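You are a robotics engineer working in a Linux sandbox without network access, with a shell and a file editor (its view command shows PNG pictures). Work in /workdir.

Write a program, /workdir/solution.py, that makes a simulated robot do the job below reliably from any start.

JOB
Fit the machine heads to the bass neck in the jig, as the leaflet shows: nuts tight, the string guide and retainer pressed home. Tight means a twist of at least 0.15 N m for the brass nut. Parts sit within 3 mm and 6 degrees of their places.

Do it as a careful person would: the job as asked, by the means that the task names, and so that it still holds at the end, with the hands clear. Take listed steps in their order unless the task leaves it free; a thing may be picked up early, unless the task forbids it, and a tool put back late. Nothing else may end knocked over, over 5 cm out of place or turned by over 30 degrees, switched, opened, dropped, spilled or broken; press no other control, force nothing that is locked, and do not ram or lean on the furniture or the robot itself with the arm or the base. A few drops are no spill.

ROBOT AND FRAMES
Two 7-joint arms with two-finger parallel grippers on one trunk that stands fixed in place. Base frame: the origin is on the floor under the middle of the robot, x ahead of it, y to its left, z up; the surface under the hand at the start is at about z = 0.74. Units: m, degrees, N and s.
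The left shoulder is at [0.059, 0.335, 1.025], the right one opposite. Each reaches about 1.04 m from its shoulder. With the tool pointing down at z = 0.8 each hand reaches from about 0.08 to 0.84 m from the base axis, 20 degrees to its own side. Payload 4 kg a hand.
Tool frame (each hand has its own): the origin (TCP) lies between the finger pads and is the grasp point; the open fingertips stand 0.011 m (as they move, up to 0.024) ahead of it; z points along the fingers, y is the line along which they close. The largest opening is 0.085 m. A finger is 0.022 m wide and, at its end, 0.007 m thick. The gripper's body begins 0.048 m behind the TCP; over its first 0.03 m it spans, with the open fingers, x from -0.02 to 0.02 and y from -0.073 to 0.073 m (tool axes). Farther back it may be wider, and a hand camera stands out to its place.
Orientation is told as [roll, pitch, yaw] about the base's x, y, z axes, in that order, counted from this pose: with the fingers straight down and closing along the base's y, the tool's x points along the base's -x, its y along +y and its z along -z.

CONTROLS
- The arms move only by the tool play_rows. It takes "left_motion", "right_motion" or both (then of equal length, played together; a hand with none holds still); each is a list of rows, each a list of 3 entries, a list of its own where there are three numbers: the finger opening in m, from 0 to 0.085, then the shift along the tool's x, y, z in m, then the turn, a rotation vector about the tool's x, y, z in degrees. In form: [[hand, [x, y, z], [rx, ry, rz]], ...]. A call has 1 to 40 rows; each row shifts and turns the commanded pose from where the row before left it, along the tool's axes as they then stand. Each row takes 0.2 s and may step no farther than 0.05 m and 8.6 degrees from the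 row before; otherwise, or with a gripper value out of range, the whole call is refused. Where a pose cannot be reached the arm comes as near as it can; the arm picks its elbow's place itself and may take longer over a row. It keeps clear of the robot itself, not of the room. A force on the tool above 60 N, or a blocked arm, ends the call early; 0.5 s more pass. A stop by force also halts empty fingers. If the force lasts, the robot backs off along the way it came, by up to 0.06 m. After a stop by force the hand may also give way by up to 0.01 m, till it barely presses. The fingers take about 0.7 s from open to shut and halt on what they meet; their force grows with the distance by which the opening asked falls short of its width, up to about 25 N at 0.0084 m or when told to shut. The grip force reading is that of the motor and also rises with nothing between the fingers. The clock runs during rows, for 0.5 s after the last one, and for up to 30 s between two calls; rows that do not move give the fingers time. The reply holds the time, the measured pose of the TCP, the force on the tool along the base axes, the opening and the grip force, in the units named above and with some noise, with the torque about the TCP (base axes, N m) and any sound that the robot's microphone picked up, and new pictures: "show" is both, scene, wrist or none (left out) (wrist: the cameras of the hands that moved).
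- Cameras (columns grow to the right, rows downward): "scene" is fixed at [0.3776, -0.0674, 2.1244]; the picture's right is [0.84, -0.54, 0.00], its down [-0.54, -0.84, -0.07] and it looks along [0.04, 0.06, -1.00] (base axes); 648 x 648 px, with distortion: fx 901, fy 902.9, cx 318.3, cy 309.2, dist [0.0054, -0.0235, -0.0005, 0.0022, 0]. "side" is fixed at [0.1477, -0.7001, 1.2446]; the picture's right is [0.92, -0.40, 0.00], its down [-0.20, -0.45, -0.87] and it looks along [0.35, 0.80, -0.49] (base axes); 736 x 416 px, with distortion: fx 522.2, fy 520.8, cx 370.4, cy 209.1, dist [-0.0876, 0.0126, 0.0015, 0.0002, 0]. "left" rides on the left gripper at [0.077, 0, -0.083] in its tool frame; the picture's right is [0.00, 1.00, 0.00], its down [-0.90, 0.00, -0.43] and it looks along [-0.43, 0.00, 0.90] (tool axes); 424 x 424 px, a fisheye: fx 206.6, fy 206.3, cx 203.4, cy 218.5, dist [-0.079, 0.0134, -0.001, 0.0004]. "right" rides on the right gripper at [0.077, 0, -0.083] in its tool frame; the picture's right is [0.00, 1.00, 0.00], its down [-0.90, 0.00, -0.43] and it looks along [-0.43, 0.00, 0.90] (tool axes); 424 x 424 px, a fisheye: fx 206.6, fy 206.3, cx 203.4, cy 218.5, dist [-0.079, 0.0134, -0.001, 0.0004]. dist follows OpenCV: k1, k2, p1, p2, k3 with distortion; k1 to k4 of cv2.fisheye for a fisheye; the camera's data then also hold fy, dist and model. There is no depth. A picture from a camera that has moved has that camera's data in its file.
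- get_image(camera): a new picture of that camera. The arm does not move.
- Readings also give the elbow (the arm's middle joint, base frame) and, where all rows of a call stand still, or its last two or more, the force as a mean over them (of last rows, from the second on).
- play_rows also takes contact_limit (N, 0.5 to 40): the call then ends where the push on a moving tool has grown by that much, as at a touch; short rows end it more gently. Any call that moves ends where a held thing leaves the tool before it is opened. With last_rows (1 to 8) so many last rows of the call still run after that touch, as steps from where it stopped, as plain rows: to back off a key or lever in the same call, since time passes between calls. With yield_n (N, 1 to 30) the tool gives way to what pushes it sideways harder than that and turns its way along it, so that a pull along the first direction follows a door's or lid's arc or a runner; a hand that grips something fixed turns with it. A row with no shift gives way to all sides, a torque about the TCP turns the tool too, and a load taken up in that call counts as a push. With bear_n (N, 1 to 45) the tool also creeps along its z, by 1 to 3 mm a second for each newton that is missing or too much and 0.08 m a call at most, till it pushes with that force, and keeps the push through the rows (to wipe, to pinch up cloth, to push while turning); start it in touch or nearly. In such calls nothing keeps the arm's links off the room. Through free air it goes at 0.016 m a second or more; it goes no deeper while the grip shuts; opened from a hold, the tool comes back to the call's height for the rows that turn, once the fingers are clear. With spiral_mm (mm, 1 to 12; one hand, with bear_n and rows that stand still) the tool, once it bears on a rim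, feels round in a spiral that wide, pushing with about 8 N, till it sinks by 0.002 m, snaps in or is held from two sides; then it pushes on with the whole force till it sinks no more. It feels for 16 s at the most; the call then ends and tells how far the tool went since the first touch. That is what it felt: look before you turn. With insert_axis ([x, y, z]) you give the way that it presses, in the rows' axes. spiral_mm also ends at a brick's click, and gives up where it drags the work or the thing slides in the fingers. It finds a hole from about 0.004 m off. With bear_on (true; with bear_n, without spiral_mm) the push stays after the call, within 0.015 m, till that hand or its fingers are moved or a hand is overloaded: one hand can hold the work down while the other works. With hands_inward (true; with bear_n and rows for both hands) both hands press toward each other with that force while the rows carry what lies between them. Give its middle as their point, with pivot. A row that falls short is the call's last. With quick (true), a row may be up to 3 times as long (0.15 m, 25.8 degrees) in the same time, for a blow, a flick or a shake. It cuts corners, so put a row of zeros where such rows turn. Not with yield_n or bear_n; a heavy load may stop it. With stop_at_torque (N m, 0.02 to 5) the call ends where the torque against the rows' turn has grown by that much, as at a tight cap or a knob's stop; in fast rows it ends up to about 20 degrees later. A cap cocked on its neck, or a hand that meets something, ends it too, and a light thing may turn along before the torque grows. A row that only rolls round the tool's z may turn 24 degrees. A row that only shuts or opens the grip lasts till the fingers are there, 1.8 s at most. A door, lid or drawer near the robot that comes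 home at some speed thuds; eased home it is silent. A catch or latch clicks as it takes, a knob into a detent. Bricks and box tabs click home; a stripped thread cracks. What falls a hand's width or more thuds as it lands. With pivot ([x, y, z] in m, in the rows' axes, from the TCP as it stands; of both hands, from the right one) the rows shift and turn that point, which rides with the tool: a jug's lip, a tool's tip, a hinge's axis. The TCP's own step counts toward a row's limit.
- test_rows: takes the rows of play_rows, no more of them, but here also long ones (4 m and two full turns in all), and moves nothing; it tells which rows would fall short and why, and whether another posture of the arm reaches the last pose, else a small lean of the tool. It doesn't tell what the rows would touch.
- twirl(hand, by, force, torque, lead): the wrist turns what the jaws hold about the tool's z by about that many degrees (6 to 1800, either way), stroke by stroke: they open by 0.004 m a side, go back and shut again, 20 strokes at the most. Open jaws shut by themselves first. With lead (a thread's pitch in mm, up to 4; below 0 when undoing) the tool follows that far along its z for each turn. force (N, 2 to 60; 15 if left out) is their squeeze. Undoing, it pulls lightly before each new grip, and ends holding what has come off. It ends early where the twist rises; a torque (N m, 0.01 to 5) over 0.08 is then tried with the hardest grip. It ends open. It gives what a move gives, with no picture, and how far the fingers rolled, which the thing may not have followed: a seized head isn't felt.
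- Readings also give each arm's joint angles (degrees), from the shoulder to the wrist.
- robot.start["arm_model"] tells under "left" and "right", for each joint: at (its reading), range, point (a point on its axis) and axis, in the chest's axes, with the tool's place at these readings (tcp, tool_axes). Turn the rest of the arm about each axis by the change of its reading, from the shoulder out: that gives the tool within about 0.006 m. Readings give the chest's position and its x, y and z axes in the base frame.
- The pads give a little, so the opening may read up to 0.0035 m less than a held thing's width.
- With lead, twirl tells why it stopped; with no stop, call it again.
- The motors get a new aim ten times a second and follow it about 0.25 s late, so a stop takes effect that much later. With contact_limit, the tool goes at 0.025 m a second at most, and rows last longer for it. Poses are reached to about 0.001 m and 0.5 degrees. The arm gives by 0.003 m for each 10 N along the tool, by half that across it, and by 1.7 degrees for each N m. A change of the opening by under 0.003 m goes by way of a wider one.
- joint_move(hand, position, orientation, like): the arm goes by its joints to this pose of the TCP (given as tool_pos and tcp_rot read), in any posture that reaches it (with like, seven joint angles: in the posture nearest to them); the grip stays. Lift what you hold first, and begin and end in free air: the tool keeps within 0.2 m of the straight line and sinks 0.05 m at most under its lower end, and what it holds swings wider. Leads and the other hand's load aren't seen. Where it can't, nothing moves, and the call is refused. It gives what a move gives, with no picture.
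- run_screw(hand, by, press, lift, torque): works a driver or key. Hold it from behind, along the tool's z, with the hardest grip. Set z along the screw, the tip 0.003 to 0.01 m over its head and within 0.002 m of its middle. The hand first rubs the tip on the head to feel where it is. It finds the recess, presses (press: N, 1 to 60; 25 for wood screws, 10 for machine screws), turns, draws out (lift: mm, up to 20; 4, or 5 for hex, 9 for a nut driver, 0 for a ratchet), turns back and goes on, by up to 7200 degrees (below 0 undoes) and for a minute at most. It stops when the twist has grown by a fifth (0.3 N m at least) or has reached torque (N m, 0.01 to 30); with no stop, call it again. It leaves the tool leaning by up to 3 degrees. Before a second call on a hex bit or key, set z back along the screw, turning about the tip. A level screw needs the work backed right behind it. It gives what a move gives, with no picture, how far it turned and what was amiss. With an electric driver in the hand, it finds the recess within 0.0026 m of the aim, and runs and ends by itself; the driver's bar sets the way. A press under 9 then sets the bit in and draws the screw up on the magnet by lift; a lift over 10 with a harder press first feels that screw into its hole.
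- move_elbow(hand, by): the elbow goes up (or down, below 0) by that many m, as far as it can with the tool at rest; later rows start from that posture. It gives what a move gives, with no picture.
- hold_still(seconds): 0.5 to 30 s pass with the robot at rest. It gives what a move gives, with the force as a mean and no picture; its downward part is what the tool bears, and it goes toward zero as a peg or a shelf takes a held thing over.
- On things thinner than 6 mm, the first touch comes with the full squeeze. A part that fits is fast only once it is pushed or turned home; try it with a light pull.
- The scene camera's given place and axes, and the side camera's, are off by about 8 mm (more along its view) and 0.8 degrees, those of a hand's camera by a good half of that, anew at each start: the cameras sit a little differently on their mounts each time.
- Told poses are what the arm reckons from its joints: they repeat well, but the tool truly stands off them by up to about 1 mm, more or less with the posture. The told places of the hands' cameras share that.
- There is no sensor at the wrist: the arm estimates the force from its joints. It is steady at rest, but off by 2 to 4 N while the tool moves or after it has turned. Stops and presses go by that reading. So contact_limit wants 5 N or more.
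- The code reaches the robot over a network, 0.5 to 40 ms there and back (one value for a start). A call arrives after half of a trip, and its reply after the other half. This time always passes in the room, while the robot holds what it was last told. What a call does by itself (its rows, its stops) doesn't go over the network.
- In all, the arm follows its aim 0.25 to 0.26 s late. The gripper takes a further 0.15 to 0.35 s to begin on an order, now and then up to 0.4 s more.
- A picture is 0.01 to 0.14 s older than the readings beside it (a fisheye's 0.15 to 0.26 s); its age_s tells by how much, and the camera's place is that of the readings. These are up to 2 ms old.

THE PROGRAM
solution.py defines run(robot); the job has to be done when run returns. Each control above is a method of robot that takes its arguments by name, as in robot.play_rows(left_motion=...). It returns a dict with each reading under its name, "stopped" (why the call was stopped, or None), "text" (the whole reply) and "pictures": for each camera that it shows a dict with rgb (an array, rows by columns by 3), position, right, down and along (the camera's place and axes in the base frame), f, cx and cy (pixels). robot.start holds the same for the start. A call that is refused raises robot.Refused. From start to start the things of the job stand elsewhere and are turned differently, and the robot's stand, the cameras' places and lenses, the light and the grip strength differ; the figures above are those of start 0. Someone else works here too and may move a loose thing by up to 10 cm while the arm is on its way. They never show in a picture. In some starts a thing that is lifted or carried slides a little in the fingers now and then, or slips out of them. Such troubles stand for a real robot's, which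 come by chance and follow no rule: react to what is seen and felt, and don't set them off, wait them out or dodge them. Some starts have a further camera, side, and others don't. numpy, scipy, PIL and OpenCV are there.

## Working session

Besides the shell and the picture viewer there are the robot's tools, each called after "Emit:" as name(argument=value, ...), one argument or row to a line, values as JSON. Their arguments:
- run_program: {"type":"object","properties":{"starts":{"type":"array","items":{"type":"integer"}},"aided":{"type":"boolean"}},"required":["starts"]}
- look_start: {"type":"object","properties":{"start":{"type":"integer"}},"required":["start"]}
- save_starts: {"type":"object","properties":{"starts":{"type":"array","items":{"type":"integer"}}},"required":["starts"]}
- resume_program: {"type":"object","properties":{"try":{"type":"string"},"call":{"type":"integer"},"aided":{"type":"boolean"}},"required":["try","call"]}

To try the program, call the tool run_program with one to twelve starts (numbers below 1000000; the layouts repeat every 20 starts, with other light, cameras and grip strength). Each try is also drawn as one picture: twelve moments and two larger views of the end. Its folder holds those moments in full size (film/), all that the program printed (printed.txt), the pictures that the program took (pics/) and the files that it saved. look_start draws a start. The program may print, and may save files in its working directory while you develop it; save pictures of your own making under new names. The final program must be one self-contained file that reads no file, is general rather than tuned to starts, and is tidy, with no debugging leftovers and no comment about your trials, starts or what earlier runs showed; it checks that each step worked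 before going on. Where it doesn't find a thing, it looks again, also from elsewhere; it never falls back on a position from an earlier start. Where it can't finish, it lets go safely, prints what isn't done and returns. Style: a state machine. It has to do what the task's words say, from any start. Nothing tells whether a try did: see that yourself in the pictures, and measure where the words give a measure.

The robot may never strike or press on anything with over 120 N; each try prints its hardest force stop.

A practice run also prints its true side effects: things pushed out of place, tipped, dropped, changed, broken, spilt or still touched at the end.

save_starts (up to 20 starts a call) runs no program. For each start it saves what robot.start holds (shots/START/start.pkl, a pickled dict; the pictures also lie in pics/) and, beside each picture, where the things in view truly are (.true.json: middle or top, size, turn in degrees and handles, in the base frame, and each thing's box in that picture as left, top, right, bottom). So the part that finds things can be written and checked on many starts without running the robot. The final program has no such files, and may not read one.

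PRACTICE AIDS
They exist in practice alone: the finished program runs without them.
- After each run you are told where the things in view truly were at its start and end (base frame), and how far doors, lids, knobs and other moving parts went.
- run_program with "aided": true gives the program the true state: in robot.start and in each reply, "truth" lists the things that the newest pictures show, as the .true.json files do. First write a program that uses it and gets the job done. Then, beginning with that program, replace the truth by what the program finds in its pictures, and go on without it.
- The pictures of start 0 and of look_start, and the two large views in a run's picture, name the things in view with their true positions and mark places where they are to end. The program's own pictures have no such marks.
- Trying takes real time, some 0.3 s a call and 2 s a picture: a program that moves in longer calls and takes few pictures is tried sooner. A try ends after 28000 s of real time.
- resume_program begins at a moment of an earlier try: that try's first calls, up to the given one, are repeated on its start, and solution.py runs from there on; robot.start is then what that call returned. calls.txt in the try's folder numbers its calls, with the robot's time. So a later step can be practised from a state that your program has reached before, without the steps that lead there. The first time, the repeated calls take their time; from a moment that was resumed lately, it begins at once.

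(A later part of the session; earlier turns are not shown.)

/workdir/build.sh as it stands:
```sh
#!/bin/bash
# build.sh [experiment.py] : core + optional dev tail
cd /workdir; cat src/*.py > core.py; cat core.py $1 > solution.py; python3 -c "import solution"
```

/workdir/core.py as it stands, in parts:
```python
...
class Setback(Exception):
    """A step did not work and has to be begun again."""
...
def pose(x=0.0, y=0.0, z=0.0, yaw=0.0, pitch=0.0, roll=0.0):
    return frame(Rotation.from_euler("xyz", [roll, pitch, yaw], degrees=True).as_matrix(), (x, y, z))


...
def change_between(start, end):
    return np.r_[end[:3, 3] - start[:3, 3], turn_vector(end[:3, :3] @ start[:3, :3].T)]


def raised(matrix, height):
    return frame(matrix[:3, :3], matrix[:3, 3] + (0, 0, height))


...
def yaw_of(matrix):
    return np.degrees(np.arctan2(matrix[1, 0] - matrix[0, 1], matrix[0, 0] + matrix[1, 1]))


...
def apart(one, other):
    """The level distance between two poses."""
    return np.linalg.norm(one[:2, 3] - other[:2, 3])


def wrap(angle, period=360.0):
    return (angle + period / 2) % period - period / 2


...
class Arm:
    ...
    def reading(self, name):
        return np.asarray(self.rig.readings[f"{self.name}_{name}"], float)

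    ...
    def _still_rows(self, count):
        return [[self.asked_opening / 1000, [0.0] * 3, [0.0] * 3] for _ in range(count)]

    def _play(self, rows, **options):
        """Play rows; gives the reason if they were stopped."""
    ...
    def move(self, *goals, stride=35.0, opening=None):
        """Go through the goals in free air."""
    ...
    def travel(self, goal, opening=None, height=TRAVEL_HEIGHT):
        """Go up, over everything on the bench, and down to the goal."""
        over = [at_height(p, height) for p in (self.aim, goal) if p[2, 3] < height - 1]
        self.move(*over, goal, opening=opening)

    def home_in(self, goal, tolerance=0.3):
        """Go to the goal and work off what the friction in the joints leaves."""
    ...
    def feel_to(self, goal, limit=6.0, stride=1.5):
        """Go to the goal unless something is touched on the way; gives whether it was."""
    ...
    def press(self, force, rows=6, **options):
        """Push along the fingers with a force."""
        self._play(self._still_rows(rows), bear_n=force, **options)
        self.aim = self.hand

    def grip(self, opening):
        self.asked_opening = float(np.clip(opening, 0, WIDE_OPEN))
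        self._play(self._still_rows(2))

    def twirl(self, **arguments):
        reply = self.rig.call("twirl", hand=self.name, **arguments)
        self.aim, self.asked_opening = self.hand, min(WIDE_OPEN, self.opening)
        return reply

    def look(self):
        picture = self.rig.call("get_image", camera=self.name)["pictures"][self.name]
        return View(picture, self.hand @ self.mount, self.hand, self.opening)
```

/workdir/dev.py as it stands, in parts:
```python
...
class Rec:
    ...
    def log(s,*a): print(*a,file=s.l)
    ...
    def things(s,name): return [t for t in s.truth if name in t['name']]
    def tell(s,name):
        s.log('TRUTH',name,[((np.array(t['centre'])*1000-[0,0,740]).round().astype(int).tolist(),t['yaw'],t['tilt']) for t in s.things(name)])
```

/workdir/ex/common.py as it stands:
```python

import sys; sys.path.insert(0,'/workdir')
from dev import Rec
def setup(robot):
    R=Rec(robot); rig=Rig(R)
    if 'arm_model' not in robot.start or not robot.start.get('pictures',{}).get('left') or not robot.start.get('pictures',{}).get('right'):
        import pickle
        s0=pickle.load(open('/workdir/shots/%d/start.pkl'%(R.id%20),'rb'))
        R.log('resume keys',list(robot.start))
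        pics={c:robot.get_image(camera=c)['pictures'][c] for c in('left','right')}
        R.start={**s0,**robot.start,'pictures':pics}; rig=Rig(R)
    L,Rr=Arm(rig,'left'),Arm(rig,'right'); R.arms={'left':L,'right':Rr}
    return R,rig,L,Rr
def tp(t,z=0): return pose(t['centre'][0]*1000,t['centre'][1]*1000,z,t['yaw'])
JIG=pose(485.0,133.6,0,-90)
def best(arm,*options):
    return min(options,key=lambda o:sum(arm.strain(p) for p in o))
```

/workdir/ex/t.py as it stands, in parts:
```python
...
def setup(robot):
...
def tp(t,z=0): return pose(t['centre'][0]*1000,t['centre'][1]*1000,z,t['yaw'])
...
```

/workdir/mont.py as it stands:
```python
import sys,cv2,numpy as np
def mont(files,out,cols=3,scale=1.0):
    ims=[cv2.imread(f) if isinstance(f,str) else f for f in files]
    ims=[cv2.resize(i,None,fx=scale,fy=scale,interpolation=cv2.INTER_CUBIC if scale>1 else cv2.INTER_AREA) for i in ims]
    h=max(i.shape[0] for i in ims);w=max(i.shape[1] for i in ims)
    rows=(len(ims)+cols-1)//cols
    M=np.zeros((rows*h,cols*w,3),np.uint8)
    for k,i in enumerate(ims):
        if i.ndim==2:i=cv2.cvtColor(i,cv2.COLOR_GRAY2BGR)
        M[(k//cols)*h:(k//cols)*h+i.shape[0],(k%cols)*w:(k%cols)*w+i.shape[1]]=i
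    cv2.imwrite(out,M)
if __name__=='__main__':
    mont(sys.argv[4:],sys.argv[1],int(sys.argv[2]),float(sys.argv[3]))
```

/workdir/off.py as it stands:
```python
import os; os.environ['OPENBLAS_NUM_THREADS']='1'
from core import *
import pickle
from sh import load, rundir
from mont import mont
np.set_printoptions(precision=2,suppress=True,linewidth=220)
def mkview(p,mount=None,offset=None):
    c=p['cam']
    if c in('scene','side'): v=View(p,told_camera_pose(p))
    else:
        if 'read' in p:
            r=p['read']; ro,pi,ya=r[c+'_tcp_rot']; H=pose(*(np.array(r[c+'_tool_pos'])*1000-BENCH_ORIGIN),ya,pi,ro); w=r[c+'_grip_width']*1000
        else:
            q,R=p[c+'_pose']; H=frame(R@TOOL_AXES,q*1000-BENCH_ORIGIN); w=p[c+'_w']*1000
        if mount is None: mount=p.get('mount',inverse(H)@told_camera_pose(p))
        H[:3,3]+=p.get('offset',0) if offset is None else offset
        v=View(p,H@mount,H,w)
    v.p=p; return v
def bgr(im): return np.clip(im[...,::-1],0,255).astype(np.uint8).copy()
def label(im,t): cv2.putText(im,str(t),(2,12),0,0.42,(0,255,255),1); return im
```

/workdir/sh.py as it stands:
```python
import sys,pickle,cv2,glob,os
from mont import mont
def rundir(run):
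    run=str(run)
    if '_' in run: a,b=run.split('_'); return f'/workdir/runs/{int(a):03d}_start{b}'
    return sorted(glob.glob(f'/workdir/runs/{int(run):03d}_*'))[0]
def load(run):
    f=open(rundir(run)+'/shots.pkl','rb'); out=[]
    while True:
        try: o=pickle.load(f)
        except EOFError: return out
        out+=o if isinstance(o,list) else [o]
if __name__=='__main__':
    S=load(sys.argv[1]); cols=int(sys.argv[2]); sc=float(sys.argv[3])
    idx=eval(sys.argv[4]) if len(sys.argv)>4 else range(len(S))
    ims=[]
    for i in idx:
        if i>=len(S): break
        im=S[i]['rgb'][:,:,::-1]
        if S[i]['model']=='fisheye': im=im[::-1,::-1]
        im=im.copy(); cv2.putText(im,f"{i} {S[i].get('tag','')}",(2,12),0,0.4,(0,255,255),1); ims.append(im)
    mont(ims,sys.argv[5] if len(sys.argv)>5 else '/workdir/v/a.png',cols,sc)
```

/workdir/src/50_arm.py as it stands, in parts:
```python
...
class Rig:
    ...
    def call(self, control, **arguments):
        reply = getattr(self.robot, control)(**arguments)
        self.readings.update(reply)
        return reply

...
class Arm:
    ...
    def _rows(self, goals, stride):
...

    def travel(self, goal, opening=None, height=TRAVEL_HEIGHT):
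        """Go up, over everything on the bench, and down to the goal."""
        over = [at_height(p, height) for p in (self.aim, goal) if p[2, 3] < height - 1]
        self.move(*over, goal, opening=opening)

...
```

```bash
cd /workdir; grep -v PIC runs/010_start20/log.txt | tail -n +2 | sed 's/q\[.*, \(-\?[0-9]*\)\]/q7=\1/' | cut -c1-330
```

```text
NUT [0.461, 0.102, 0.794] [0.79, 0.798] -30.0 0
  #2 306s r grip [2] p[461.4, 101.6, 76.4] r[0.0, -0.1, -29.8] F[-0.2, -0.5, -1.3] M[0.01, -0.13, -0.03] w33.3/0.0 q7=93
  #3 309s r move [14] p[461.2, 101.8, 75.1] r[0.2, -0.2, 59.5] F[0.9, -1.8, -3.6] M[0.13, -0.54, 0.33] w33.3/0.2 q7=170
  #4 310s r grip [2] p[461.4, 101.6, 75.2] r[0.2, -0.2, 59.5] F[2.1, -2.5, -3.1] M[0.12, -0.35, 0.24] w20.8/20.6 q7=170
  #5 311s r roll [2] p[461.5, 101.6, 75.2] r[0.3, -0.2, 47.7] F[2.0, -1.8, -2.9] M[0.16, -0.27, 0.37] w20.8/21.2 q7=159
  #6 316s r roll [('right_motion', 12), ('stop_at_torque', 0.15)] p[461.5, 101.4, 74.2] r[0.0, -0.2, 119.5] F[-4.5, -0.3, 4.8] M[-0.17, 0.35, -0.67] w20.8/21.4 q7=-74
NUT [0.461, 0.101, 0.794] [0.79, 0.798] 30.0 0
  #8 318s r grip [2] p[461.7, 102.2, 74.0] r[0.0, -0.2, 119.5] F[-2.8, 2.2, 3.3] M[-0.14, 0.4, -0.68] w33.7/0.0 q7=-74
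  #9 323s r roll [13] p[461.8, 101.4, 74.1] r[0.1, -0.1, 59.7] F[1.2, -0.4, -0.6] M[-0.07, 0.07, 0.05] w33.3/0.0 q7=154
  #10 324s r move [2] p[461.0, 101.5, 74.5] r[0.1, -0.1, 59.8] F[0.8, -0.4, -1.4] M[0.01, 0.0, 0.14] w33.3/0.1 q7=154
  #11 325s r grip [2] p[461.2, 101.4, 74.6] r[0.1, -0.1, 59.8] F[1.6, -0.5, -1.1] M[-0.08, 0.13, 0.13] w20.8/20.7 q7=154
  #12 326s r roll [2] p[461.2, 101.5, 74.6] r[0.0, 0.0, 47.9] F[1.3, -1.0, -1.0] M[0.04, 0.18, -0.02] w20.8/20.4 q7=143
  #13 330s r roll [('right_motion', 12), ('stop_at_torque', 0.15)] p[461.5, 102.1, 74.1] r[0.0, 0.1, 119.3] F[-5.0, 0.0, 5.9] M[-0.49, 0.23, -0.66] w20.8/20.8 q7=-73
NUT [0.461, 0.102, 0.793] [0.789, 0.797] 90.0 0
  #15 332s r grip [2] p[461.5, 102.0, 73.0] r[0.0, 0.2, 119.8] F[-3.1, 3.8, 4.5] M[-0.42, 0.29, -0.66] w33.7/0.1 q7=-73
  #16 336s r roll [13] p[461.8, 102.4, 73.5] r[0.0, 0.0, 59.9] F[0.3, -0.4, 0.1] M[0.04, -0.06, 0.14] w33.7/0.0 q7=153
  #17 337s r move [2] p[460.9, 101.6, 73.7] r[-0.1, 0.0, 59.8] F[-0.9, 0.5, 0.6] M[-0.13, -0.23, 0.12] w33.7/0.0 q7=153
  #18 339s r grip [2] p[460.9, 101.5, 73.6] r[-0.1, 0.0, 59.8] F[-1.2, 0.1, 0.4] M[-0.19, -0.36, 0.07] w20.8/20.1 q7=153
  #19 340s r roll [2] p[460.9, 101.4, 73.5] r[-0.1, 0.0, 48.0] F[-1.0, 0.7, -0.3] M[-0.1, -0.23, 0.15] w20.8/20.6 q7=142
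  #20 344s r roll [('right_motion', 12), ('stop_at_torque', 0.15)] p[461.4, 101.2, 72.9] r[-0.1, -0.2, 119.6] F[-2.2, 0.6, 5.7] M[-0.2, 0.47, -0.85] w20.8/20.6 q7=-76
NUT [0.461, 0.101, 0.792] [0.788, 0.796] 150.0 0
  #22 346s r grip [2] p[461.1, 101.5, 72.8] r[-0.1, -0.2, 119.7] F[-2.0, 1.5, 5.0] M[-0.15, 0.49, -0.82] w33.7/0.0 q7=-76
  #23 351s r roll [13] p[461.4, 100.9, 71.8] r[0.0, -0.1, 59.9] F[-0.1, -1.7, 0.6] M[0.06, -0.12, -0.01] w33.7/0.0 q7=152
  #24 352s r move [2] p[460.9, 102.4, 73.4] r[-0.1, -0.1, 59.9] F[-0.3, -0.7, 0.6] M[0.02, 0.0, -0.13] w33.7/0.1 q7=152
  #25 353s r grip [2] p[461.3, 102.2, 73.5] r[-0.1, 0.0, 59.9] F[-0.2, -1.6, 1.0] M[0.11, -0.16, -0.03] w20.8/20.6 q7=152
  #26 354s r roll [2] p[461.5, 102.1, 73.5] r[-0.1, 0.0, 47.8] F[1.9, -3.3, 1.5] M[-0.01, 0.11, -0.08] w20.8/20.4 q7=141
  #27 358s r roll [('right_motion', 12), ('stop_at_torque', 0.15)] p[460.6, 102.5, 72.6] r[0.0, 0.3, 119.7] F[-3.0, 3.0, 3.7] M[-0.19, 0.21, -0.68] w21.1/20.6 q7=-76
NUT [0.461, 0.102, 0.791] [0.787, 0.795] -150.0 0
  #29 360s r grip [2] p[460.6, 102.5, 72.6] r[0.0, 0.2, 119.8] F[-2.9, 3.2, 3.2] M[-0.06, 0.32, -0.7] w33.7/0.0 q7=-76
  #30 365s r roll [13] p[460.4, 102.3, 72.0] r[0.1, 0.0, 59.8] F[0.3, 0.1, 0.1] M[0.05, 0.12, 0.06] w33.3/0.0 q7=152
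  #31 366s r move [2] p[461.7, 101.9, 72.1] r[0.0, 0.0, 59.7] F[-0.7, 0.3, -0.8] M[-0.02, -0.06, 0.01] w33.3/0.0 q7=152
  #32 367s r grip [2] p[461.6, 101.9, 72.2] r[0.0, 0.0, 59.7] F[-1.2, 0.4, -0.5] M[-0.03, -0.1, 0.09] w21.1/20.1 q7=152
  #33 368s r roll [2] p[461.6, 101.8, 72.2] r[0.0, 0.0, 48.0] F[-0.7, 1.4, -1.2] M[-0.29, -0.01, 0.03] w21.1/20.5 q7=141
  #34 372s r roll [('right_motion', 12), ('stop_at_torque', 0.15)] p[460.9, 102.0, 71.4] r[0.1, 0.2, 119.7] F[-2.5, 0.9, 3.4] M[0.22, 0.55, -0.67] w20.8/20.4 q7=-76
NUT [0.461, 0.101, 0.79] [0.786, 0.794] -90.0 0
  #36 374s r grip [2] p[462.3, 101.6, 71.5] r[0.0, 0.3, 119.8] F[-2.8, 1.3, 3.5] M[0.18, 0.39, -0.83] w33.7/0.1 q7=-76
  #37 379s r roll [13] p[462.0, 101.7, 71.5] r[0.1, -0.2, 60.1] F[0.7, -1.5, 0.4] M[0.52, -0.01, -0.01] w33.7/0.2 q7=153
  #38 380s r move [2] p[461.6, 101.8, 71.0] r[-0.4, 0.1, 60.0] F[1.7, -1.3, 0.6] M[0.33, 0.02, 0.14] w33.7/0.1 q7=153
  #39 381s r grip [2] p[460.8, 101.9, 71.3] r[-0.2, 0.4, 60.0] F[0.1, -0.7, 1.4] M[0.32, -0.1, -0.02] w20.8/20.6 q7=153
  #40 382s r roll [2] p[460.9, 101.8, 71.2] r[-0.2, 0.4, 47.8] F[0.7, -0.5, 0.4] M[0.3, 0.01, -0.08] w20.8/20.8 q7=141
  #41 388s r roll [('right_motion', 24), ('stop_at_torque', 0.15)] p[460.9, 101.3, 70.7] r[0.1, 0.2, 120.0] F[-4.3, 3.0, 4.3] M[-0.14, 0.12, -0.62] w20.8/20.2 q7=-115
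NUT [0.461, 0.101, 0.79] [0.786, 0.794] -30.0 0
  #43 390s r grip [2] p[461.0, 101.5, 71.0] r[0.1, 0.2, 120.0] F[-3.3, 2.6, 3.8] M[-0.07, 0.34, -0.58] w33.7/0.1 q7=-115
  #44 395s r roll [13] p[461.3, 101.2, 71.1] r[-0.1, 0.3, 60.3] F[-0.7, 0.7, 0.7] M[0.1, -0.05, 0.04] w33.7/0.0 q7=152
  #45 396s r move [2] p[461.7, 102.7, 70.3] r[-0.3, 0.4, 60.1] F[-0.4, 0.3, 1.9] M[-0.05, -0.12, 0.14] w33.7/0.0 q7=152
  #46 398s r grip [2] p[461.9, 102.5, 70.4] r[0.2, 0.1, 60.1] F[-0.8, 0.2, 0.7] M[-0.07, -0.22, 0.11] w20.8/20.3 q7=152
  #47 398s r roll [2] p[461.9, 102.4, 70.4] r[-0.1, 0.1, 47.8] F[0.0, 0.0, 0.8] M[-0.06, -0.11, -0.12] w20.8/20.3 q7=140
  #48 404s r roll [('right_motion', 24), ('stop_at_torque', 0.15)] p[460.5, 102.7, 69.8] r[0.1, 0.2, 119.9] F[-3.6, 2.9, 3.6] M[-0.03, 0.7, -0.48] w20.8/20.3 q7=-116
NUT [0.461, 0.101, 0.789] [0.785, 0.793] 30.0 0
  #50 406s r grip [2] p[461.0, 102.2, 70.3] r[0.2, 0.2, 120.0] F[-1.6, 2.0, 2.5] M[0.06, 0.55, -0.53] w33.3/0.2 q7=-116
  #51 411s r roll [13] p[461.3, 101.9, 70.4] r[-0.1, 0.3, 60.0] F[0.9, -0.3, 0.8] M[0.15, 0.1, 0.22] w33.7/0.0 q7=152
  #52 412s r move [2] p[461.4, 101.8, 69.8] r[0.0, -0.4, 59.9] F[-0.5, -0.3, 0.1] M[0.16, -0.01, 0.21] w33.7/0.1 q7=152
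  #53 413s r grip [2] p[461.4, 101.7, 69.8] r[0.0, -0.4, 59.9] F[0.0, 0.1, 0.5] M[0.08, 0.0, 0.2] w20.8/20.5 q7=152
  #54 414s r roll [2] p[461.6, 101.7, 69.7] r[-0.1, -0.4, 48.2] F[-0.4, -0.5, -0.1] M[0.12, 0.03, 0.21] w20.8/20.3 q7=140
  #55 420s r roll [('right_motion', 24), ('stop_at_torque', 0.15)] p[461.0, 101.4, 69.5] r[0.0, 0.0, 120.1] F[-4.4, -1.2, 3.9] M[0.08, 0.46, -0.73] w24.1/22.6 q7=-118
NUT [0.461, 0.101, 0.789] [0.785, 0.793] -53.0 0
  #57 421s r grip [2] p[461.4, 102.6, 69.8] r[-0.1, -0.1, 120.0] F[-2.4, 2.6, 4.2] M[-0.07, 0.36, -0.84] w33.3/0.0 q7=-118
  #58 426s r roll [13] p[461.7, 102.0, 69.9] r[0.3, -0.2, 60.2] F[0.5, 1.0, 0.0] M[-0.16, -0.02, -0.03] w33.3/0.0 q7=152
  #59 427s r move [2] p[461.3, 102.1, 68.4] r[-0.1, 0.1, 60.1] F[1.3, 0.9, 1.1] M[-0.17, 0.17, -0.03] w33.3/0.1 q7=152
  #60 429s r grip [2] p[461.5, 102.0, 68.4] r[-0.1, 0.1, 60.0] F[1.7, 0.2, 1.2] M[-0.15, 0.12, -0.03] w24.1/22.8 q7=152
  #61 430s r roll [2] p[461.6, 101.8, 68.3] r[-0.2, 0.1, 48.0] F[1.8, 1.4, 0.4] M[-0.25, 0.23, -0.25] w22.8/23.1 q7=141
  #62 431s r roll [('right_motion', 24), ('stop_at_torque', 0.15)] p[461.2, 101.3, 68.5] r[-0.3, -0.3, 33.4] F[-0.6, -0.3, 0.8] M[0.28, -0.14, -0.18] w21.1/21.3 q7=127 stopped in row 3 (right hand): the torque grew by the amount asked; the commanded pose is now the measured one
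NUT [0.461, 0.101, 0.788] [0.784, 0.793] -57.0 0
  #64 432s r roll [2] p[460.9, 101.1, 68.5] r[-0.2, -0.4, 29.3] F[-1.1, -2.1, 0.9] M[0.24, -0.12, 0.36] w21.1/21.4 q7=123
NUT [0.461, 0.101, 0.789] [0.784, 0.793] -59.0 0
  #66 433s r roll [2] p[460.7, 101.0, 68.5] r[-0.2, -0.4, 24.2] F[-2.2, -0.9, -0.3] M[0.25, -0.29, 0.15] w21.5/22.3 q7=118
NUT [0.461, 0.101, 0.788] [0.784, 0.792] -62.0 0
  #68 434s r roll [2] p[460.7, 101.1, 68.5] r[-0.2, -0.4, 19.3] F[-2.2, -0.9, 0.7] M[0.25, -0.22, 0.12] w21.5/22.6 q7=114
NUT [0.461, 0.101, 0.788] [0.784, 0.792] -67.0 0
  #70 435s r roll [2] p[460.7, 101.1, 68.5] r[-0.2, -0.4, 14.3] F[-0.5, 0.1, 1.5] M[0.12, 0.13, 0.04] w21.5/22.3 q7=109
NUT [0.461, 0.101, 0.788] [0.784, 0.792] -72.0 0
  #72 436s r roll [2] p[460.7, 101.1, 68.4] r[-0.2, -0.4, 9.2] F[-2.2, 0.1, 0.9] M[0.14, -0.12, 0.14] w21.5/22.5 q7=104
NUT [0.461, 0.101, 0.788] [0.784, 0.792] -77.0 0
  #74 436s r roll [2] p[460.7, 101.2, 68.4] r[-0.1, -0.4, 4.5] F[-0.1, 1.0, 1.3] M[0.02, 0.23, 0.13] w21.5/22.6 q7=99
NUT [0.461, 0.101, 0.788] [0.784, 0.792] -82.0 0
  #76 437s r roll [2] p[460.5, 101.1, 68.4] r[-0.2, -0.3, -0.4] F[-3.7, -2.0, 1.1] M[0.21, 0.02, 0.22] w22.1/22.9 q7=95
NUT [0.461, 0.101, 0.788] [0.784, 0.792] -84.0 0
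  #78 438s r roll [2] p[460.9, 101.1, 68.3] r[-0.1, -0.5, -5.6] F[-2.1, 0.6, 0.6] M[0.16, 0.01, 0.11] w22.8/22.8 q7=90
NUT [0.461, 0.101, 0.788] [0.784, 0.792] -84.0 0
  #80 439s r roll [2] p[460.6, 101.2, 68.3] r[0.0, -0.5, -10.5] F[-1.9, 0.4, 1.8] M[0.1, 0.07, 0.0] w23.1/23.0 q7=85
NUT [0.461, 0.101, 0.788] [0.784, 0.792] -85.0 0
  #82 440s r roll [2] p[460.8, 101.3, 68.3] r[-0.2, -0.4, -15.6] F[-2.8, -1.5, 1.7] M[0.24, 0.07, -0.1] w24.1/22.7 q7=80
NUT [0.461, 0.101, 0.788] [0.784, 0.792] -85.0 0
  #84 441s r roll [2] p[460.8, 101.3, 68.2] r[0.0, -0.6, -20.9] F[-2.9, 0.5, 4.3] M[-0.12, 0.06, -0.14] w24.1/22.8 q7=75
NUT [0.461, 0.101, 0.788] [0.784, 0.792] -86.0 0
  #86 442s r roll [2] p[460.8, 101.3, 68.0] r[0.0, -0.6, -25.8] F[-2.7, 0.3, 4.3] M[0.15, 0.08, -0.21] w24.1/22.8 q7=70
NUT [0.461, 0.101, 0.788] [0.784, 0.792] -86.0 0
  #88 443s r roll [2] p[460.7, 101.5, 67.9] r[0.0, -0.5, -30.9] F[-3.2, 1.1, 2.1] M[0.14, -0.05, -0.2] w24.1/22.8 q7=66
NUT [0.461, 0.101, 0.788] [0.784, 0.792] -86.0 0
  #90 444s r roll [2] p[461.0, 101.1, 68.3] r[0.2, -0.5, -36.2] F[-3.8, 1.0, 2.4] M[0.13, 0.01, -0.28] w23.8/22.5 q7=61
NUT [0.461, 0.101, 0.788] [0.784, 0.792] -86.0 0
  #92 445s r grip [2] p[461.0, 101.1, 68.3] r[0.2, -0.5, -36.2] F[-3.6, 0.8, 2.4] M[0.09, 0.0, -0.28] w32.7/0.1 q7=61
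NUT [0.461, 0.101, 0.788] [0.784, 0.792] -86.0 0
```

```bash
cd /workdir; cat > ex/e11.py <<'E'
def roll(A,deg,step=24,still=0,**o):
    n=int(np.ceil(abs(deg)/step))
    return A._play([[A.asked_opening/1000,[0,0,o.get('lead',0)*deg/n/360/1000],[0,0,deg/n]] for _ in range(n)]+A._still_rows(still),**{k:v for k,v in o.items() if k!='lead'})
def run(robot):
    R,rig,L,Rr=setup(robot); A=Rr
    def nut(): return min(R.things('nut'),key=lambda t:apart(tp(t),A.hand))
    A.move(pose(461.2,101.4,69.3,60))
    bias=[]
    for i in range(22): roll(A,7,3.5,3); bias.append((A.reading('moment')[2],wrap(yaw_of(A.hand)-60+7*(i+1))))
    roll(A,-154); A.grip(0)
    for i in range(22):
        roll(A,7,3.5,3); m=A.reading('moment')[2]; A.look(); R.log('STEP',7*(i+1),'nut',nut()['yaw'],'M %.2f bias %.2f diff %.2f lag %.1f/%.1f w %.1f'%(m,bias[i][0],m-bias[i][0],wrap(yaw_of(A.hand)-60+7*(i+1)),bias[i][1],A.opening))
    A.grip(33); A.aim=A.hand
    A.move(pose(461.2,101.4,69.3,wrap(nut()['yaw']+30,60)))
    A.twirl(by=180,force=25,torque=0.25); A.look(); R.log('STEP twirl',nut())
    A.move(raised(A.aim,60))
    J=pose(485.4,133.6,27,-90)
    a=pose(584,43,3.5+23.9,131-90); b=J@pose(98.5,0,20+3.5+23.9,0)@pose(yaw=90)
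    A.travel(raised(a,60),opening=24); A.look(); A.move(raised(a,10)); A.home_in(a); A.look(); A.grip(0); A.look()
    A.move(raised(a,20)); A.look(); R.tell('guide')
    A.travel(raised(b,30),height=110); A.look(); A.home_in(raised(b,8)); A.look(); R.tell('guide')
    R.log('touch',A.feel_to(raised(b,-4)),change_between(b,A.hand)); A.look(); R.tell('guide')
    A.press(15); A.look(); R.tell('guide')
    A.grip(16); A.move(raised(b,25)); A.look(); R.tell('guide')
    A.grip(0); R.log('touch',A.feel_to(raised(b,0)),change_between(b,A.hand)); A.press(25); A.look(); R.tell('guide'); A.press(40); A.look(); R.tell('guide'); A.move(raised(b,50),opening=40); A.look()
    a=pose(426,-67,12+24.2,0); b=J@pose(70,0,16+24.2,90)
    A.travel(raised(a,60),opening=30); A.look(); A.move(raised(a,10)); A.home_in(a); A.look(); A.grip(8); A.look()
    A.move(raised(a,20)); A.look(); R.tell('retainer')
    A.travel(raised(b,30),height=110); A.look(); A.home_in(raised(b,15)); A.look(); R.tell('retainer')
    R.log('touch',A.feel_to(raised(b,-2)),change_between(b,A.hand)); A.look(); R.tell('retainer')
    A.press(15); A.look(); R.tell('retainer')
    A.grip(26); A.move(raised(b,25)); A.look(); R.tell('retainer')
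    A.grip(0); R.log('touch',A.feel_to(raised(b,0)),change_between(b,A.hand)); A.press(25); A.look(); R.tell('retainer'); A.press(40); A.look(); R.tell('retainer'); A.move(raised(b,50),opening=40); A.look(); R.tell('neck')
E
cat ex/common.py ex/e11.py > ex/t.py; ./build.sh ex/t.py
```

```text
(no output)
```

Emit:
resume_program(
  try="010_start20",
  call=334,
  aided=true,
)

```text
start 20: the program crashed; ended at 526 s after 101 calls; force stops 0; side effects: none; picture: runs/011_start20/film.png
truly, at the start (base frame, m): machine head middle [0.595, 0.132, 0.77], turned -21.0 degrees; machine head middle [0.408, 0.398, 0.77], turned -63.0 degrees; machine head middle [0.328, 0.317, 0.77], turned -69.0 degrees; machine head middle [0.572, 0.299, 0.77], turned 4.0 degrees; bass neck middle [0.348, -0.079, 0.774], turned -88.0 degrees; washer middle [0.606, -0.02, 0.758], turned -90.0 degrees; washer middle [0.606, -0.074, 0.758], turned -90.0 degrees; washer middle [0.606, -0.128, 0.758], turned -90.0 degrees; washer middle [0.606, -0.182, 0.758], turned -90.0 degrees; brass nut middle [0.433, 0.037, 0.744], turned -41.0 degrees; brass nut middle [0.277, 0.015, 0.744], turned 16.0 degrees; brass nut middle [0.482, -0.306, 0.744], turned -165.0 degrees; brass nut middle [0.434, -0.176, 0.744], turned -39.0 degrees; white string guide middle [0.584, 0.043, 0.745], turned 131.0 degrees; black string retainer middle [0.426, -0.067, 0.75], turned 38.0 degrees; cork neck cradle middle [0.348, -0.078, 0.751], turned -88.0 degrees
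truly, at the end (base frame, m): machine head middle [0.531, 0.101, 0.782], turned 90.0 degrees; machine head middle [0.439, 0.166, 0.782], turned -90.0 degrees; machine head middle [0.439, 0.102, 0.782], turned -92.0 degrees; machine head middle [0.531, 0.165, 0.782], turned 90.0 degrees; bass neck middle [0.485, -0.045, 0.78], turned -90.0 degrees; washer middle [0.461, 0.102, 0.784], turned -62.0 degrees; washer middle [0.461, 0.166, 0.784], turned -90.0 degrees; washer middle [0.509, 0.166, 0.784], turned -60.0 degrees; washer middle [0.509, 0.102, 0.784], turned -90.0 degrees; brass nut middle [0.433, 0.037, 0.744], turned -41.0 degrees; brass nut middle [0.461, 0.101, 0.788], turned -62.0 degrees; brass nut middle [0.482, -0.306, 0.744], turned -165.0 degrees; brass nut middle [0.434, -0.176, 0.744], turned -39.0 degrees; white string guide middle [0.485, 0.036, 0.794], turned 90.0 degrees; black string retainer middle [0.426, -0.067, 0.75], turned 38.0 degrees; cork neck cradle middle [0.348, -0.078, 0.751], turned -88.0 degrees
Traceback (most recent call last):
  File "solution.py", line 437, in run
    A.grip(16); A.move(raised(b,25)); A.look(); R.tell('guide')
                ~~~~~~^^^^^^^^^^^^^^
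  File "solution.py", line 351, in move
    raise Setback(f"the {self.name} hand fell short of its goal ({stopped or 'out of reach'})")
<run_path>.Setback: the right hand fell short of its goal (out of reach)
```

```bash
cd /workdir; grep -v PIC runs/011_start20/log.txt | tail -n +2 | grep -vE " roll |move" | sed 's/q\[.*, \(-\?[0-9]*\)\]/q7=\1/' | cut -c1-330; grep -i -E "crack|sound|click" runs/011_start20/log.txt | cut -c1-60
```

```text
  #25 451s r grip [2] p[461.7, 101.4, 69.1] r[0.1, 0.0, 60.3] F[0.1, -0.3, -0.1] M[0.11, -0.06, 0.18] w20.8/22.7 q7=152
STEP 7 nut 23.0 M 0.09 bias 0.22 diff -0.13 lag 0.1/0.2 w 20.8
STEP 14 nut 16.0 M 0.19 bias 0.10 diff 0.09 lag 0.3/0.3 w 20.8
STEP 21 nut 9.0 M 0.12 bias 0.13 diff -0.01 lag 0.1/0.3 w 20.8
STEP 28 nut 2.0 M 0.05 bias 0.10 diff -0.05 lag 0.4/0.4 w 20.8
STEP 35 nut -5.0 M 0.03 bias 0.01 diff 0.02 lag 0.0/0.1 w 20.8
STEP 42 nut -12.0 M -0.03 bias -0.01 diff -0.02 lag 0.1/0.3 w 20.8
STEP 49 nut -19.0 M 0.08 bias -0.02 diff 0.10 lag 0.2/0.1 w 20.8
STEP 56 nut -26.0 M 0.07 bias -0.06 diff 0.13 lag 0.1/0.3 w 20.8
STEP 63 nut -33.0 M -0.06 bias -0.12 diff 0.06 lag 0.3/0.1 w 20.8
STEP 70 nut -39.0 M -0.03 bias -0.24 diff 0.21 lag 0.2/0.2 w 21.1
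STEP 77 nut -46.0 M -0.13 bias -0.24 diff 0.11 lag 0.3/0.0 w 21.1
STEP 84 nut -52.0 M 0.06 bias -0.14 diff 0.20 lag 0.3/0.2 w 21.1
STEP 91 nut -52.0 M -0.04 bias -0.26 diff 0.22 lag 0.3/0.0 w 22.4
STEP 98 nut -56.0 M -0.13 bias -0.27 diff 0.14 lag 0.4/0.1 w 22.8
STEP 105 nut -59.0 M -0.13 bias -0.25 diff 0.12 lag 0.5/0.0 w 23.1
STEP 112 nut -60.0 M -0.18 bias -0.39 diff 0.21 lag 0.2/0.1 w 24.1
STEP 119 nut -60.0 M -0.18 bias -0.39 diff 0.21 lag 0.5/0.4 w 24.1
STEP 126 nut -60.0 M -0.37 bias -0.36 diff -0.01 lag 0.2/0.1 w 24.1
STEP 133 nut -60.0 M -0.45 bias -0.46 diff 0.01 lag -0.0/0.0 w 23.8
STEP 140 nut -60.0 M -0.49 bias -0.36 diff -0.13 lag -0.0/0.1 w 22.8
STEP 147 nut -60.0 M -0.66 bias -0.46 diff -0.20 lag -0.1/0.2 w 21.5
STEP 154 nut -62.0 M -0.28 bias -0.44 diff 0.16 lag 0.5/-0.1 w 21.1
  #70 486s r grip [2] p[461.1, 101.2, 68.6] r[0.1, 0.0, -94.0] F[-1.4, 3.9, 3.5] M[-0.25, 0.56, -0.49] w32.7/0.0 q7=2
  #72 502s r twirl twirl[('by', 180), ('force', 25), ('torque', 0.25)] p[461.4, 101.2, 69.4] r[0.1, 0.1, 27.0] F[0.0, 1.0, 0.9] M[-0.01, 0.19, -0.02] w32.3/0.1 q7=120 fingers rolled: 2.0 strokes: 2 stopped: the twist at the wrist rose to the torque asked for
STEP twirl {'name': 'brass nut', 'centre': [0.461, 0.101, 0.788], 'size': [0.021, 0.024, 0.008], 'yaw': -62.0, 'tilt': 0, 'foot_top_z': [0.784, 0.792]}
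  #80 509s r grip [2] p[584.0, 42.8, 27.3] r[0.3, -0.1, 41.1] F[0.7, 1.1, 0.1] M[-0.03, 0.22, 0.04] w5.3/21.5 q7=153
TRUTH guide [([583, 43, 25], 131.0, 0)]
TRUTH guide [([485, 35, 60], 90.0, 1)]
  #94 522s r feel_to [('right_motion', 11), ('contact_limit', 6.0)] p[485.7, 35.5, 77.1] r[0.2, -0.1, 0.0] F[-1.3, 0.4, 0.4] M[-0.11, -0.21, 0.15] w5.3/21.0 q7=96 stopped in row 9 (right hand): TOUCH
touch True [ 0.3  0.4  2.7  0.2 -0.1  0. ]
TRUTH guide [([485, 36, 55], 90.0, 0)]
  #96 524s r press [('right_motion', 6), ('bear_n', 15)] p[485.7, 35.6, 77.0] r[-0.1, -0.2, 0.0] F[-3.2, -3.0, 15.0] M[-0.25, 0.01, 0.13] w5.3/20.7 q7=96
TRUTH guide [([485, 36, 55], 90.0, 0)]
  #98 525s r grip [2] p[485.6, 35.5, 77.2] r[0.1, -0.2, 0.0] F[-0.4, -0.6, 0.1] M[0.06, -0.04, 0.06] w15.8/0.1 q7=96
```

```bash
cd /workdir; tail -12 runs/011_start20/log.txt | cut -c1-300; python3 - <<'E'
from off import *
S=load('11_20')
for p in S[-5:]: print([(t['centre'],t['foot_top_z']) for t in p['truth'] if 'guide' in t['name'] or 'bass' in t['name']])
ims=[bgr(p['rgb'])[::-1,::-1][100:260,140:300] for p in S[-6:]]
mont(ims,'v/a.png',3,3)
E
```

```text
  #92 520s r home_in/move [2] p[485.6, 35.1, 82.4] r[0.0, 0.3, 0.0] F[-0.4, 1.3, 2.1] M[0.03, 0.27, -0.13] w5.3/21.3 q[9, 72, -79, 77, 70, 84, 96]
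  #93 PIC 28 right look
TRUTH guide [([485, 35, 60], 90.0, 1)]
  #94 522s r feel_to [('right_motion', 11), ('contact_limit', 6.0)] p[485.7, 35.5, 77.1] r[0.2, -0.1, 0.0] F[-1.3, 0.4, 0.4] M[-0.11, -0.21, 0.15] w5.3/21.0 q[9, 72, -79, 78, 70, 83, 96] stopped in row 9 (right hand): TOUCH
touch True [ 0.3  0.4  2.7  0.2 -0.1  0. ]
  #95 PIC 29 right look
TRUTH guide [([485, 36, 55], 90.0, 0)]
  #96 524s r press [('right_motion', 6), ('bear_n', 15)] p[485.7, 35.6, 77.0] r[-0.1, -0.2, 0.0] F[-3.2, -3.0, 15.0] M[-0.25, 0.01, 0.13] w5.3/20.7 q[9, 72, -78, 78, 70, 83, 96]
  #97 PIC 30 right look
TRUTH guide [([485, 36, 55], 90.0, 0)]
  #98 525s r grip [2] p[485.6, 35.5, 77.2] r[0.1, -0.2, 0.0] F[-0.4, -0.6, 0.1] M[0.06, -0.04, 0.06] w15.8/0.1 q[9, 72, -78, 78, 70, 83, 96]
  #99 526s r move [2] p[485.3, 34.4, 90.7] r[0.1, -0.2, 0.0] F[-0.1, 0.5, -1.8] M[-0.07, -0.04, 0.05] w15.8/0.1 q[9, 71, -79, 78, 69, 84, 96]
[([0.485, -0.045, 0.78], [0.768, 0.793]), ([0.583, 0.043, 0.765], [0.76, 0.77])]
[([0.485, -0.045, 0.78], [0.768, 0.793]), ([0.484, 0.035, 0.823], [0.817, 0.828])]
[([0.485, -0.045, 0.78], [0.768, 0.793]), ([0.485, 0.035, 0.8], [0.795, 0.806])]
[([0.485, -0.045, 0.78], [0.768, 0.793]), ([0.485, 0.036, 0.795], [0.79, 0.8])]
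[([0.485, -0.045, 0.78], [0.768, 0.793]), ([0.485, 0.036, 0.795], [0.79, 0.8])]
```

View /workdir/v/a.png

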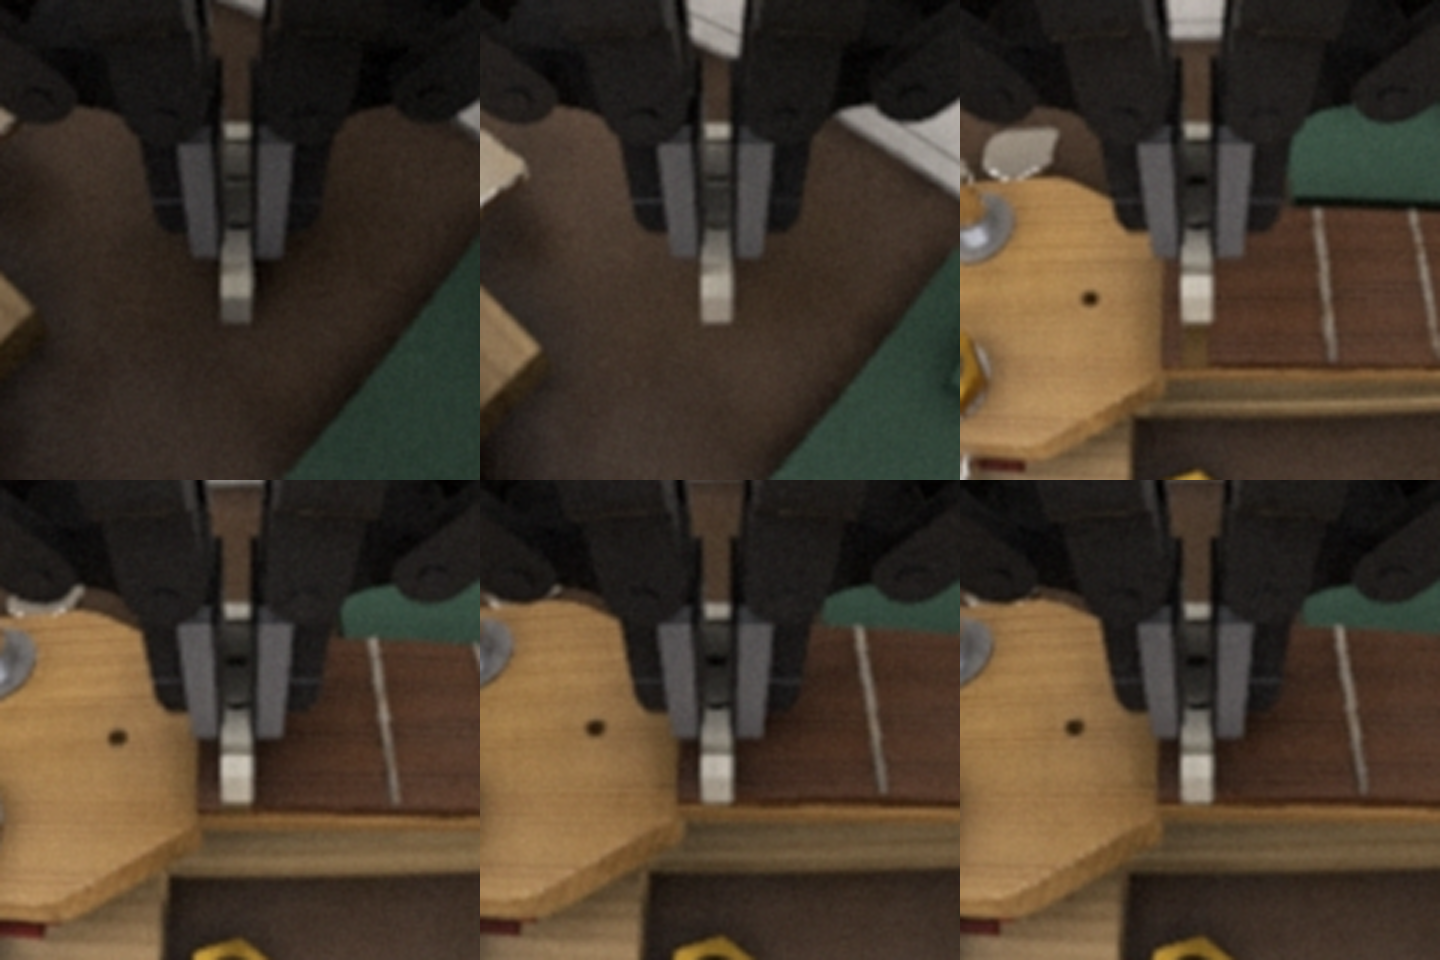

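```bash
cd /workdir; python3 - <<'E'
s=open('src/50_arm.py').read()
s=s.replace('''    def travel(self''','''    def rise(self, height, stride=20.0):
        """Come straight up out of a contact, after which the told pose is only roughly known."""
        stopped = self._play(self._rows([raised(self.aim, height)], stride) + self._still_rows(1))
        self.aim = self.hand
        if stopped:
            raise Setback(f"the {self.name} hand could not rise ({stopped})")

    def travel(self''')
open('src/50_arm.py','w').write(s)
E
cat > ex/e12.py <<'E'
def roll(A,deg,step=24,still=0,**o):
    n=int(np.ceil(abs(deg)/step))
    return A._play([[A.asked_opening/1000,[0,0,o.get('lead',0)*deg/n/360/1000],[0,0,deg/n]] for _ in range(n)]+A._still_rows(still),**{k:v for k,v in o.items() if k!='lead'})
def run(robot):
    R,rig,L,Rr=setup(robot); A=Rr
    def nut(): return min(R.things('nut'),key=lambda t:apart(tp(t),A.hand))
    def tell(n): A.look(); R.log('T',n,[(t['centre'],t['foot_top_z'],t['tilt']) for t in R.things(n)+R.things('bass')])
    J=pose(485.4,133.6,27,-90)
    b=J@pose(98.5,0,20+3.5+23.9,0)@pose(yaw=90)
    A.rise(30); rig.call('move_elbow',hand='right',by=0.3); A.aim=A.hand; A.move(raised(b,15)); tell('guide')
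    A.grip(0); R.log('touch',A.feel_to(raised(b,0)),change_between(b,A.hand)); tell('guide')
    for f in (8,14,22,35): A.press(f); tell('guide')
    A.rise(50); A.grip(40); tell('guide')
    a=pose(426,-67,12+24.2,0); b=J@pose(70,0,16+24.2,90)
    A.travel(raised(a,60),opening=30); A.look(); A.move(raised(a,10)); A.home_in(a); A.look(); A.grip(8); A.look()
    A.move(raised(a,20)); tell('retainer')
    A.travel(raised(b,30),height=110); A.look(); A.home_in(raised(b,15)); tell('retainer')
    R.log('touch',A.feel_to(raised(b,-2)),change_between(b,A.hand)); tell('retainer')
    A.grip(26); A.rise(25); tell('retainer')
    A.grip(0); R.log('touch',A.feel_to(raised(b,0)),change_between(b,A.hand)); tell('retainer')
    for f in (8,14,22,35): A.press(f); tell('retainer')
    A.rise(60); A.grip(33); tell('retainer')
    A.travel(pose(461.2,101.4,69.3,-62+30-60))
    for name,z,step,o in(('low',68.2,2.5,{}),('high',70.5,2.5,{}),('fast',69.3,12,{}),('bear',68.6,2.5,dict(bear_n=8)),('mid',69.3,2.5,{})):
        A.look(); A.move(pose(461.2,101.4,68.4,wrap(nut()['yaw']+30,60)-150)); A.grip(0); roll(A,-100,5); A.look(); y0=nut()['yaw']; A.aim=A.hand; A.grip(33)
        A.move(pose(461.2,101.4,z,wrap(y0+30,60)-60)); A.grip(0); ys=[]
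        for i in range(4): roll(A,40,step,**o); A.look(); ys.append((nut()['yaw'],round(A.opening,1)))
        R.log('STEP',name,y0,ys); A.grip(33); A.aim=A.hand; A.rise(12)
E
cat ex/common.py ex/e12.py > ex/t.py; ./build.sh ex/t.py
```

```text
(no output)
```

Emit:
resume_program(
  try="011_start20",
  call=434,
  aided=true,
)

```text
start 20: the program ran to its end; ended at 730 s after 150 calls; force stops 0; side effects: none; picture: runs/012_start20/film.png
truly, at the start (base frame, m): machine head middle [0.595, 0.132, 0.77], turned -21.0 degrees; machine head middle [0.408, 0.398, 0.77], turned -63.0 degrees; machine head middle [0.328, 0.317, 0.77], turned -69.0 degrees; machine head middle [0.572, 0.299, 0.77], turned 4.0 degrees; bass neck middle [0.348, -0.079, 0.774], turned -88.0 degrees; washer middle [0.606, -0.02, 0.758], turned -90.0 degrees; washer middle [0.606, -0.074, 0.758], turned -90.0 degrees; washer middle [0.606, -0.128, 0.758], turned -90.0 degrees; washer middle [0.606, -0.182, 0.758], turned -90.0 degrees; brass nut middle [0.433, 0.037, 0.744], turned -41.0 degrees; brass nut middle [0.277, 0.015, 0.744], turned 16.0 degrees; brass nut middle [0.482, -0.306, 0.744], turned -165.0 degrees; brass nut middle [0.434, -0.176, 0.744], turned -39.0 degrees; white string guide middle [0.584, 0.043, 0.745], turned 131.0 degrees; black string retainer middle [0.426, -0.067, 0.75], turned 38.0 degrees; cork neck cradle middle [0.348, -0.078, 0.751], turned -88.0 degrees
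truly, at the end (base frame, m): machine head middle [0.531, 0.101, 0.782], turned 90.0 degrees; machine head middle [0.439, 0.166, 0.782], turned -90.0 degrees; machine head middle [0.439, 0.102, 0.782], turned -92.0 degrees; machine head middle [0.531, 0.165, 0.782], turned 90.0 degrees; bass neck middle [0.483, -0.046, 0.78], turned -91.0 degrees; washer middle [0.461, 0.102, 0.784], turned -68.0 degrees; washer middle [0.462, 0.166, 0.784], turned -91.0 degrees; washer middle [0.51, 0.165, 0.784], turned -62.0 degrees; washer middle [0.509, 0.101, 0.784], turned -90.0 degrees; brass nut middle [0.433, 0.037, 0.744], turned -41.0 degrees; brass nut middle [0.461, 0.101, 0.788], turned -77.0 degrees; brass nut middle [0.482, -0.306, 0.744], turned -165.0 degrees; brass nut middle [0.434, -0.176, 0.744], turned -39.0 degrees; white string guide middle [0.484, 0.035, 0.792], turned 89.0 degrees; black string retainer middle [0.485, 0.063, 0.785], turned 37.0 degrees; red patch plug middle [0.46, 0.462, 0.747], turned -90.0 degrees
```

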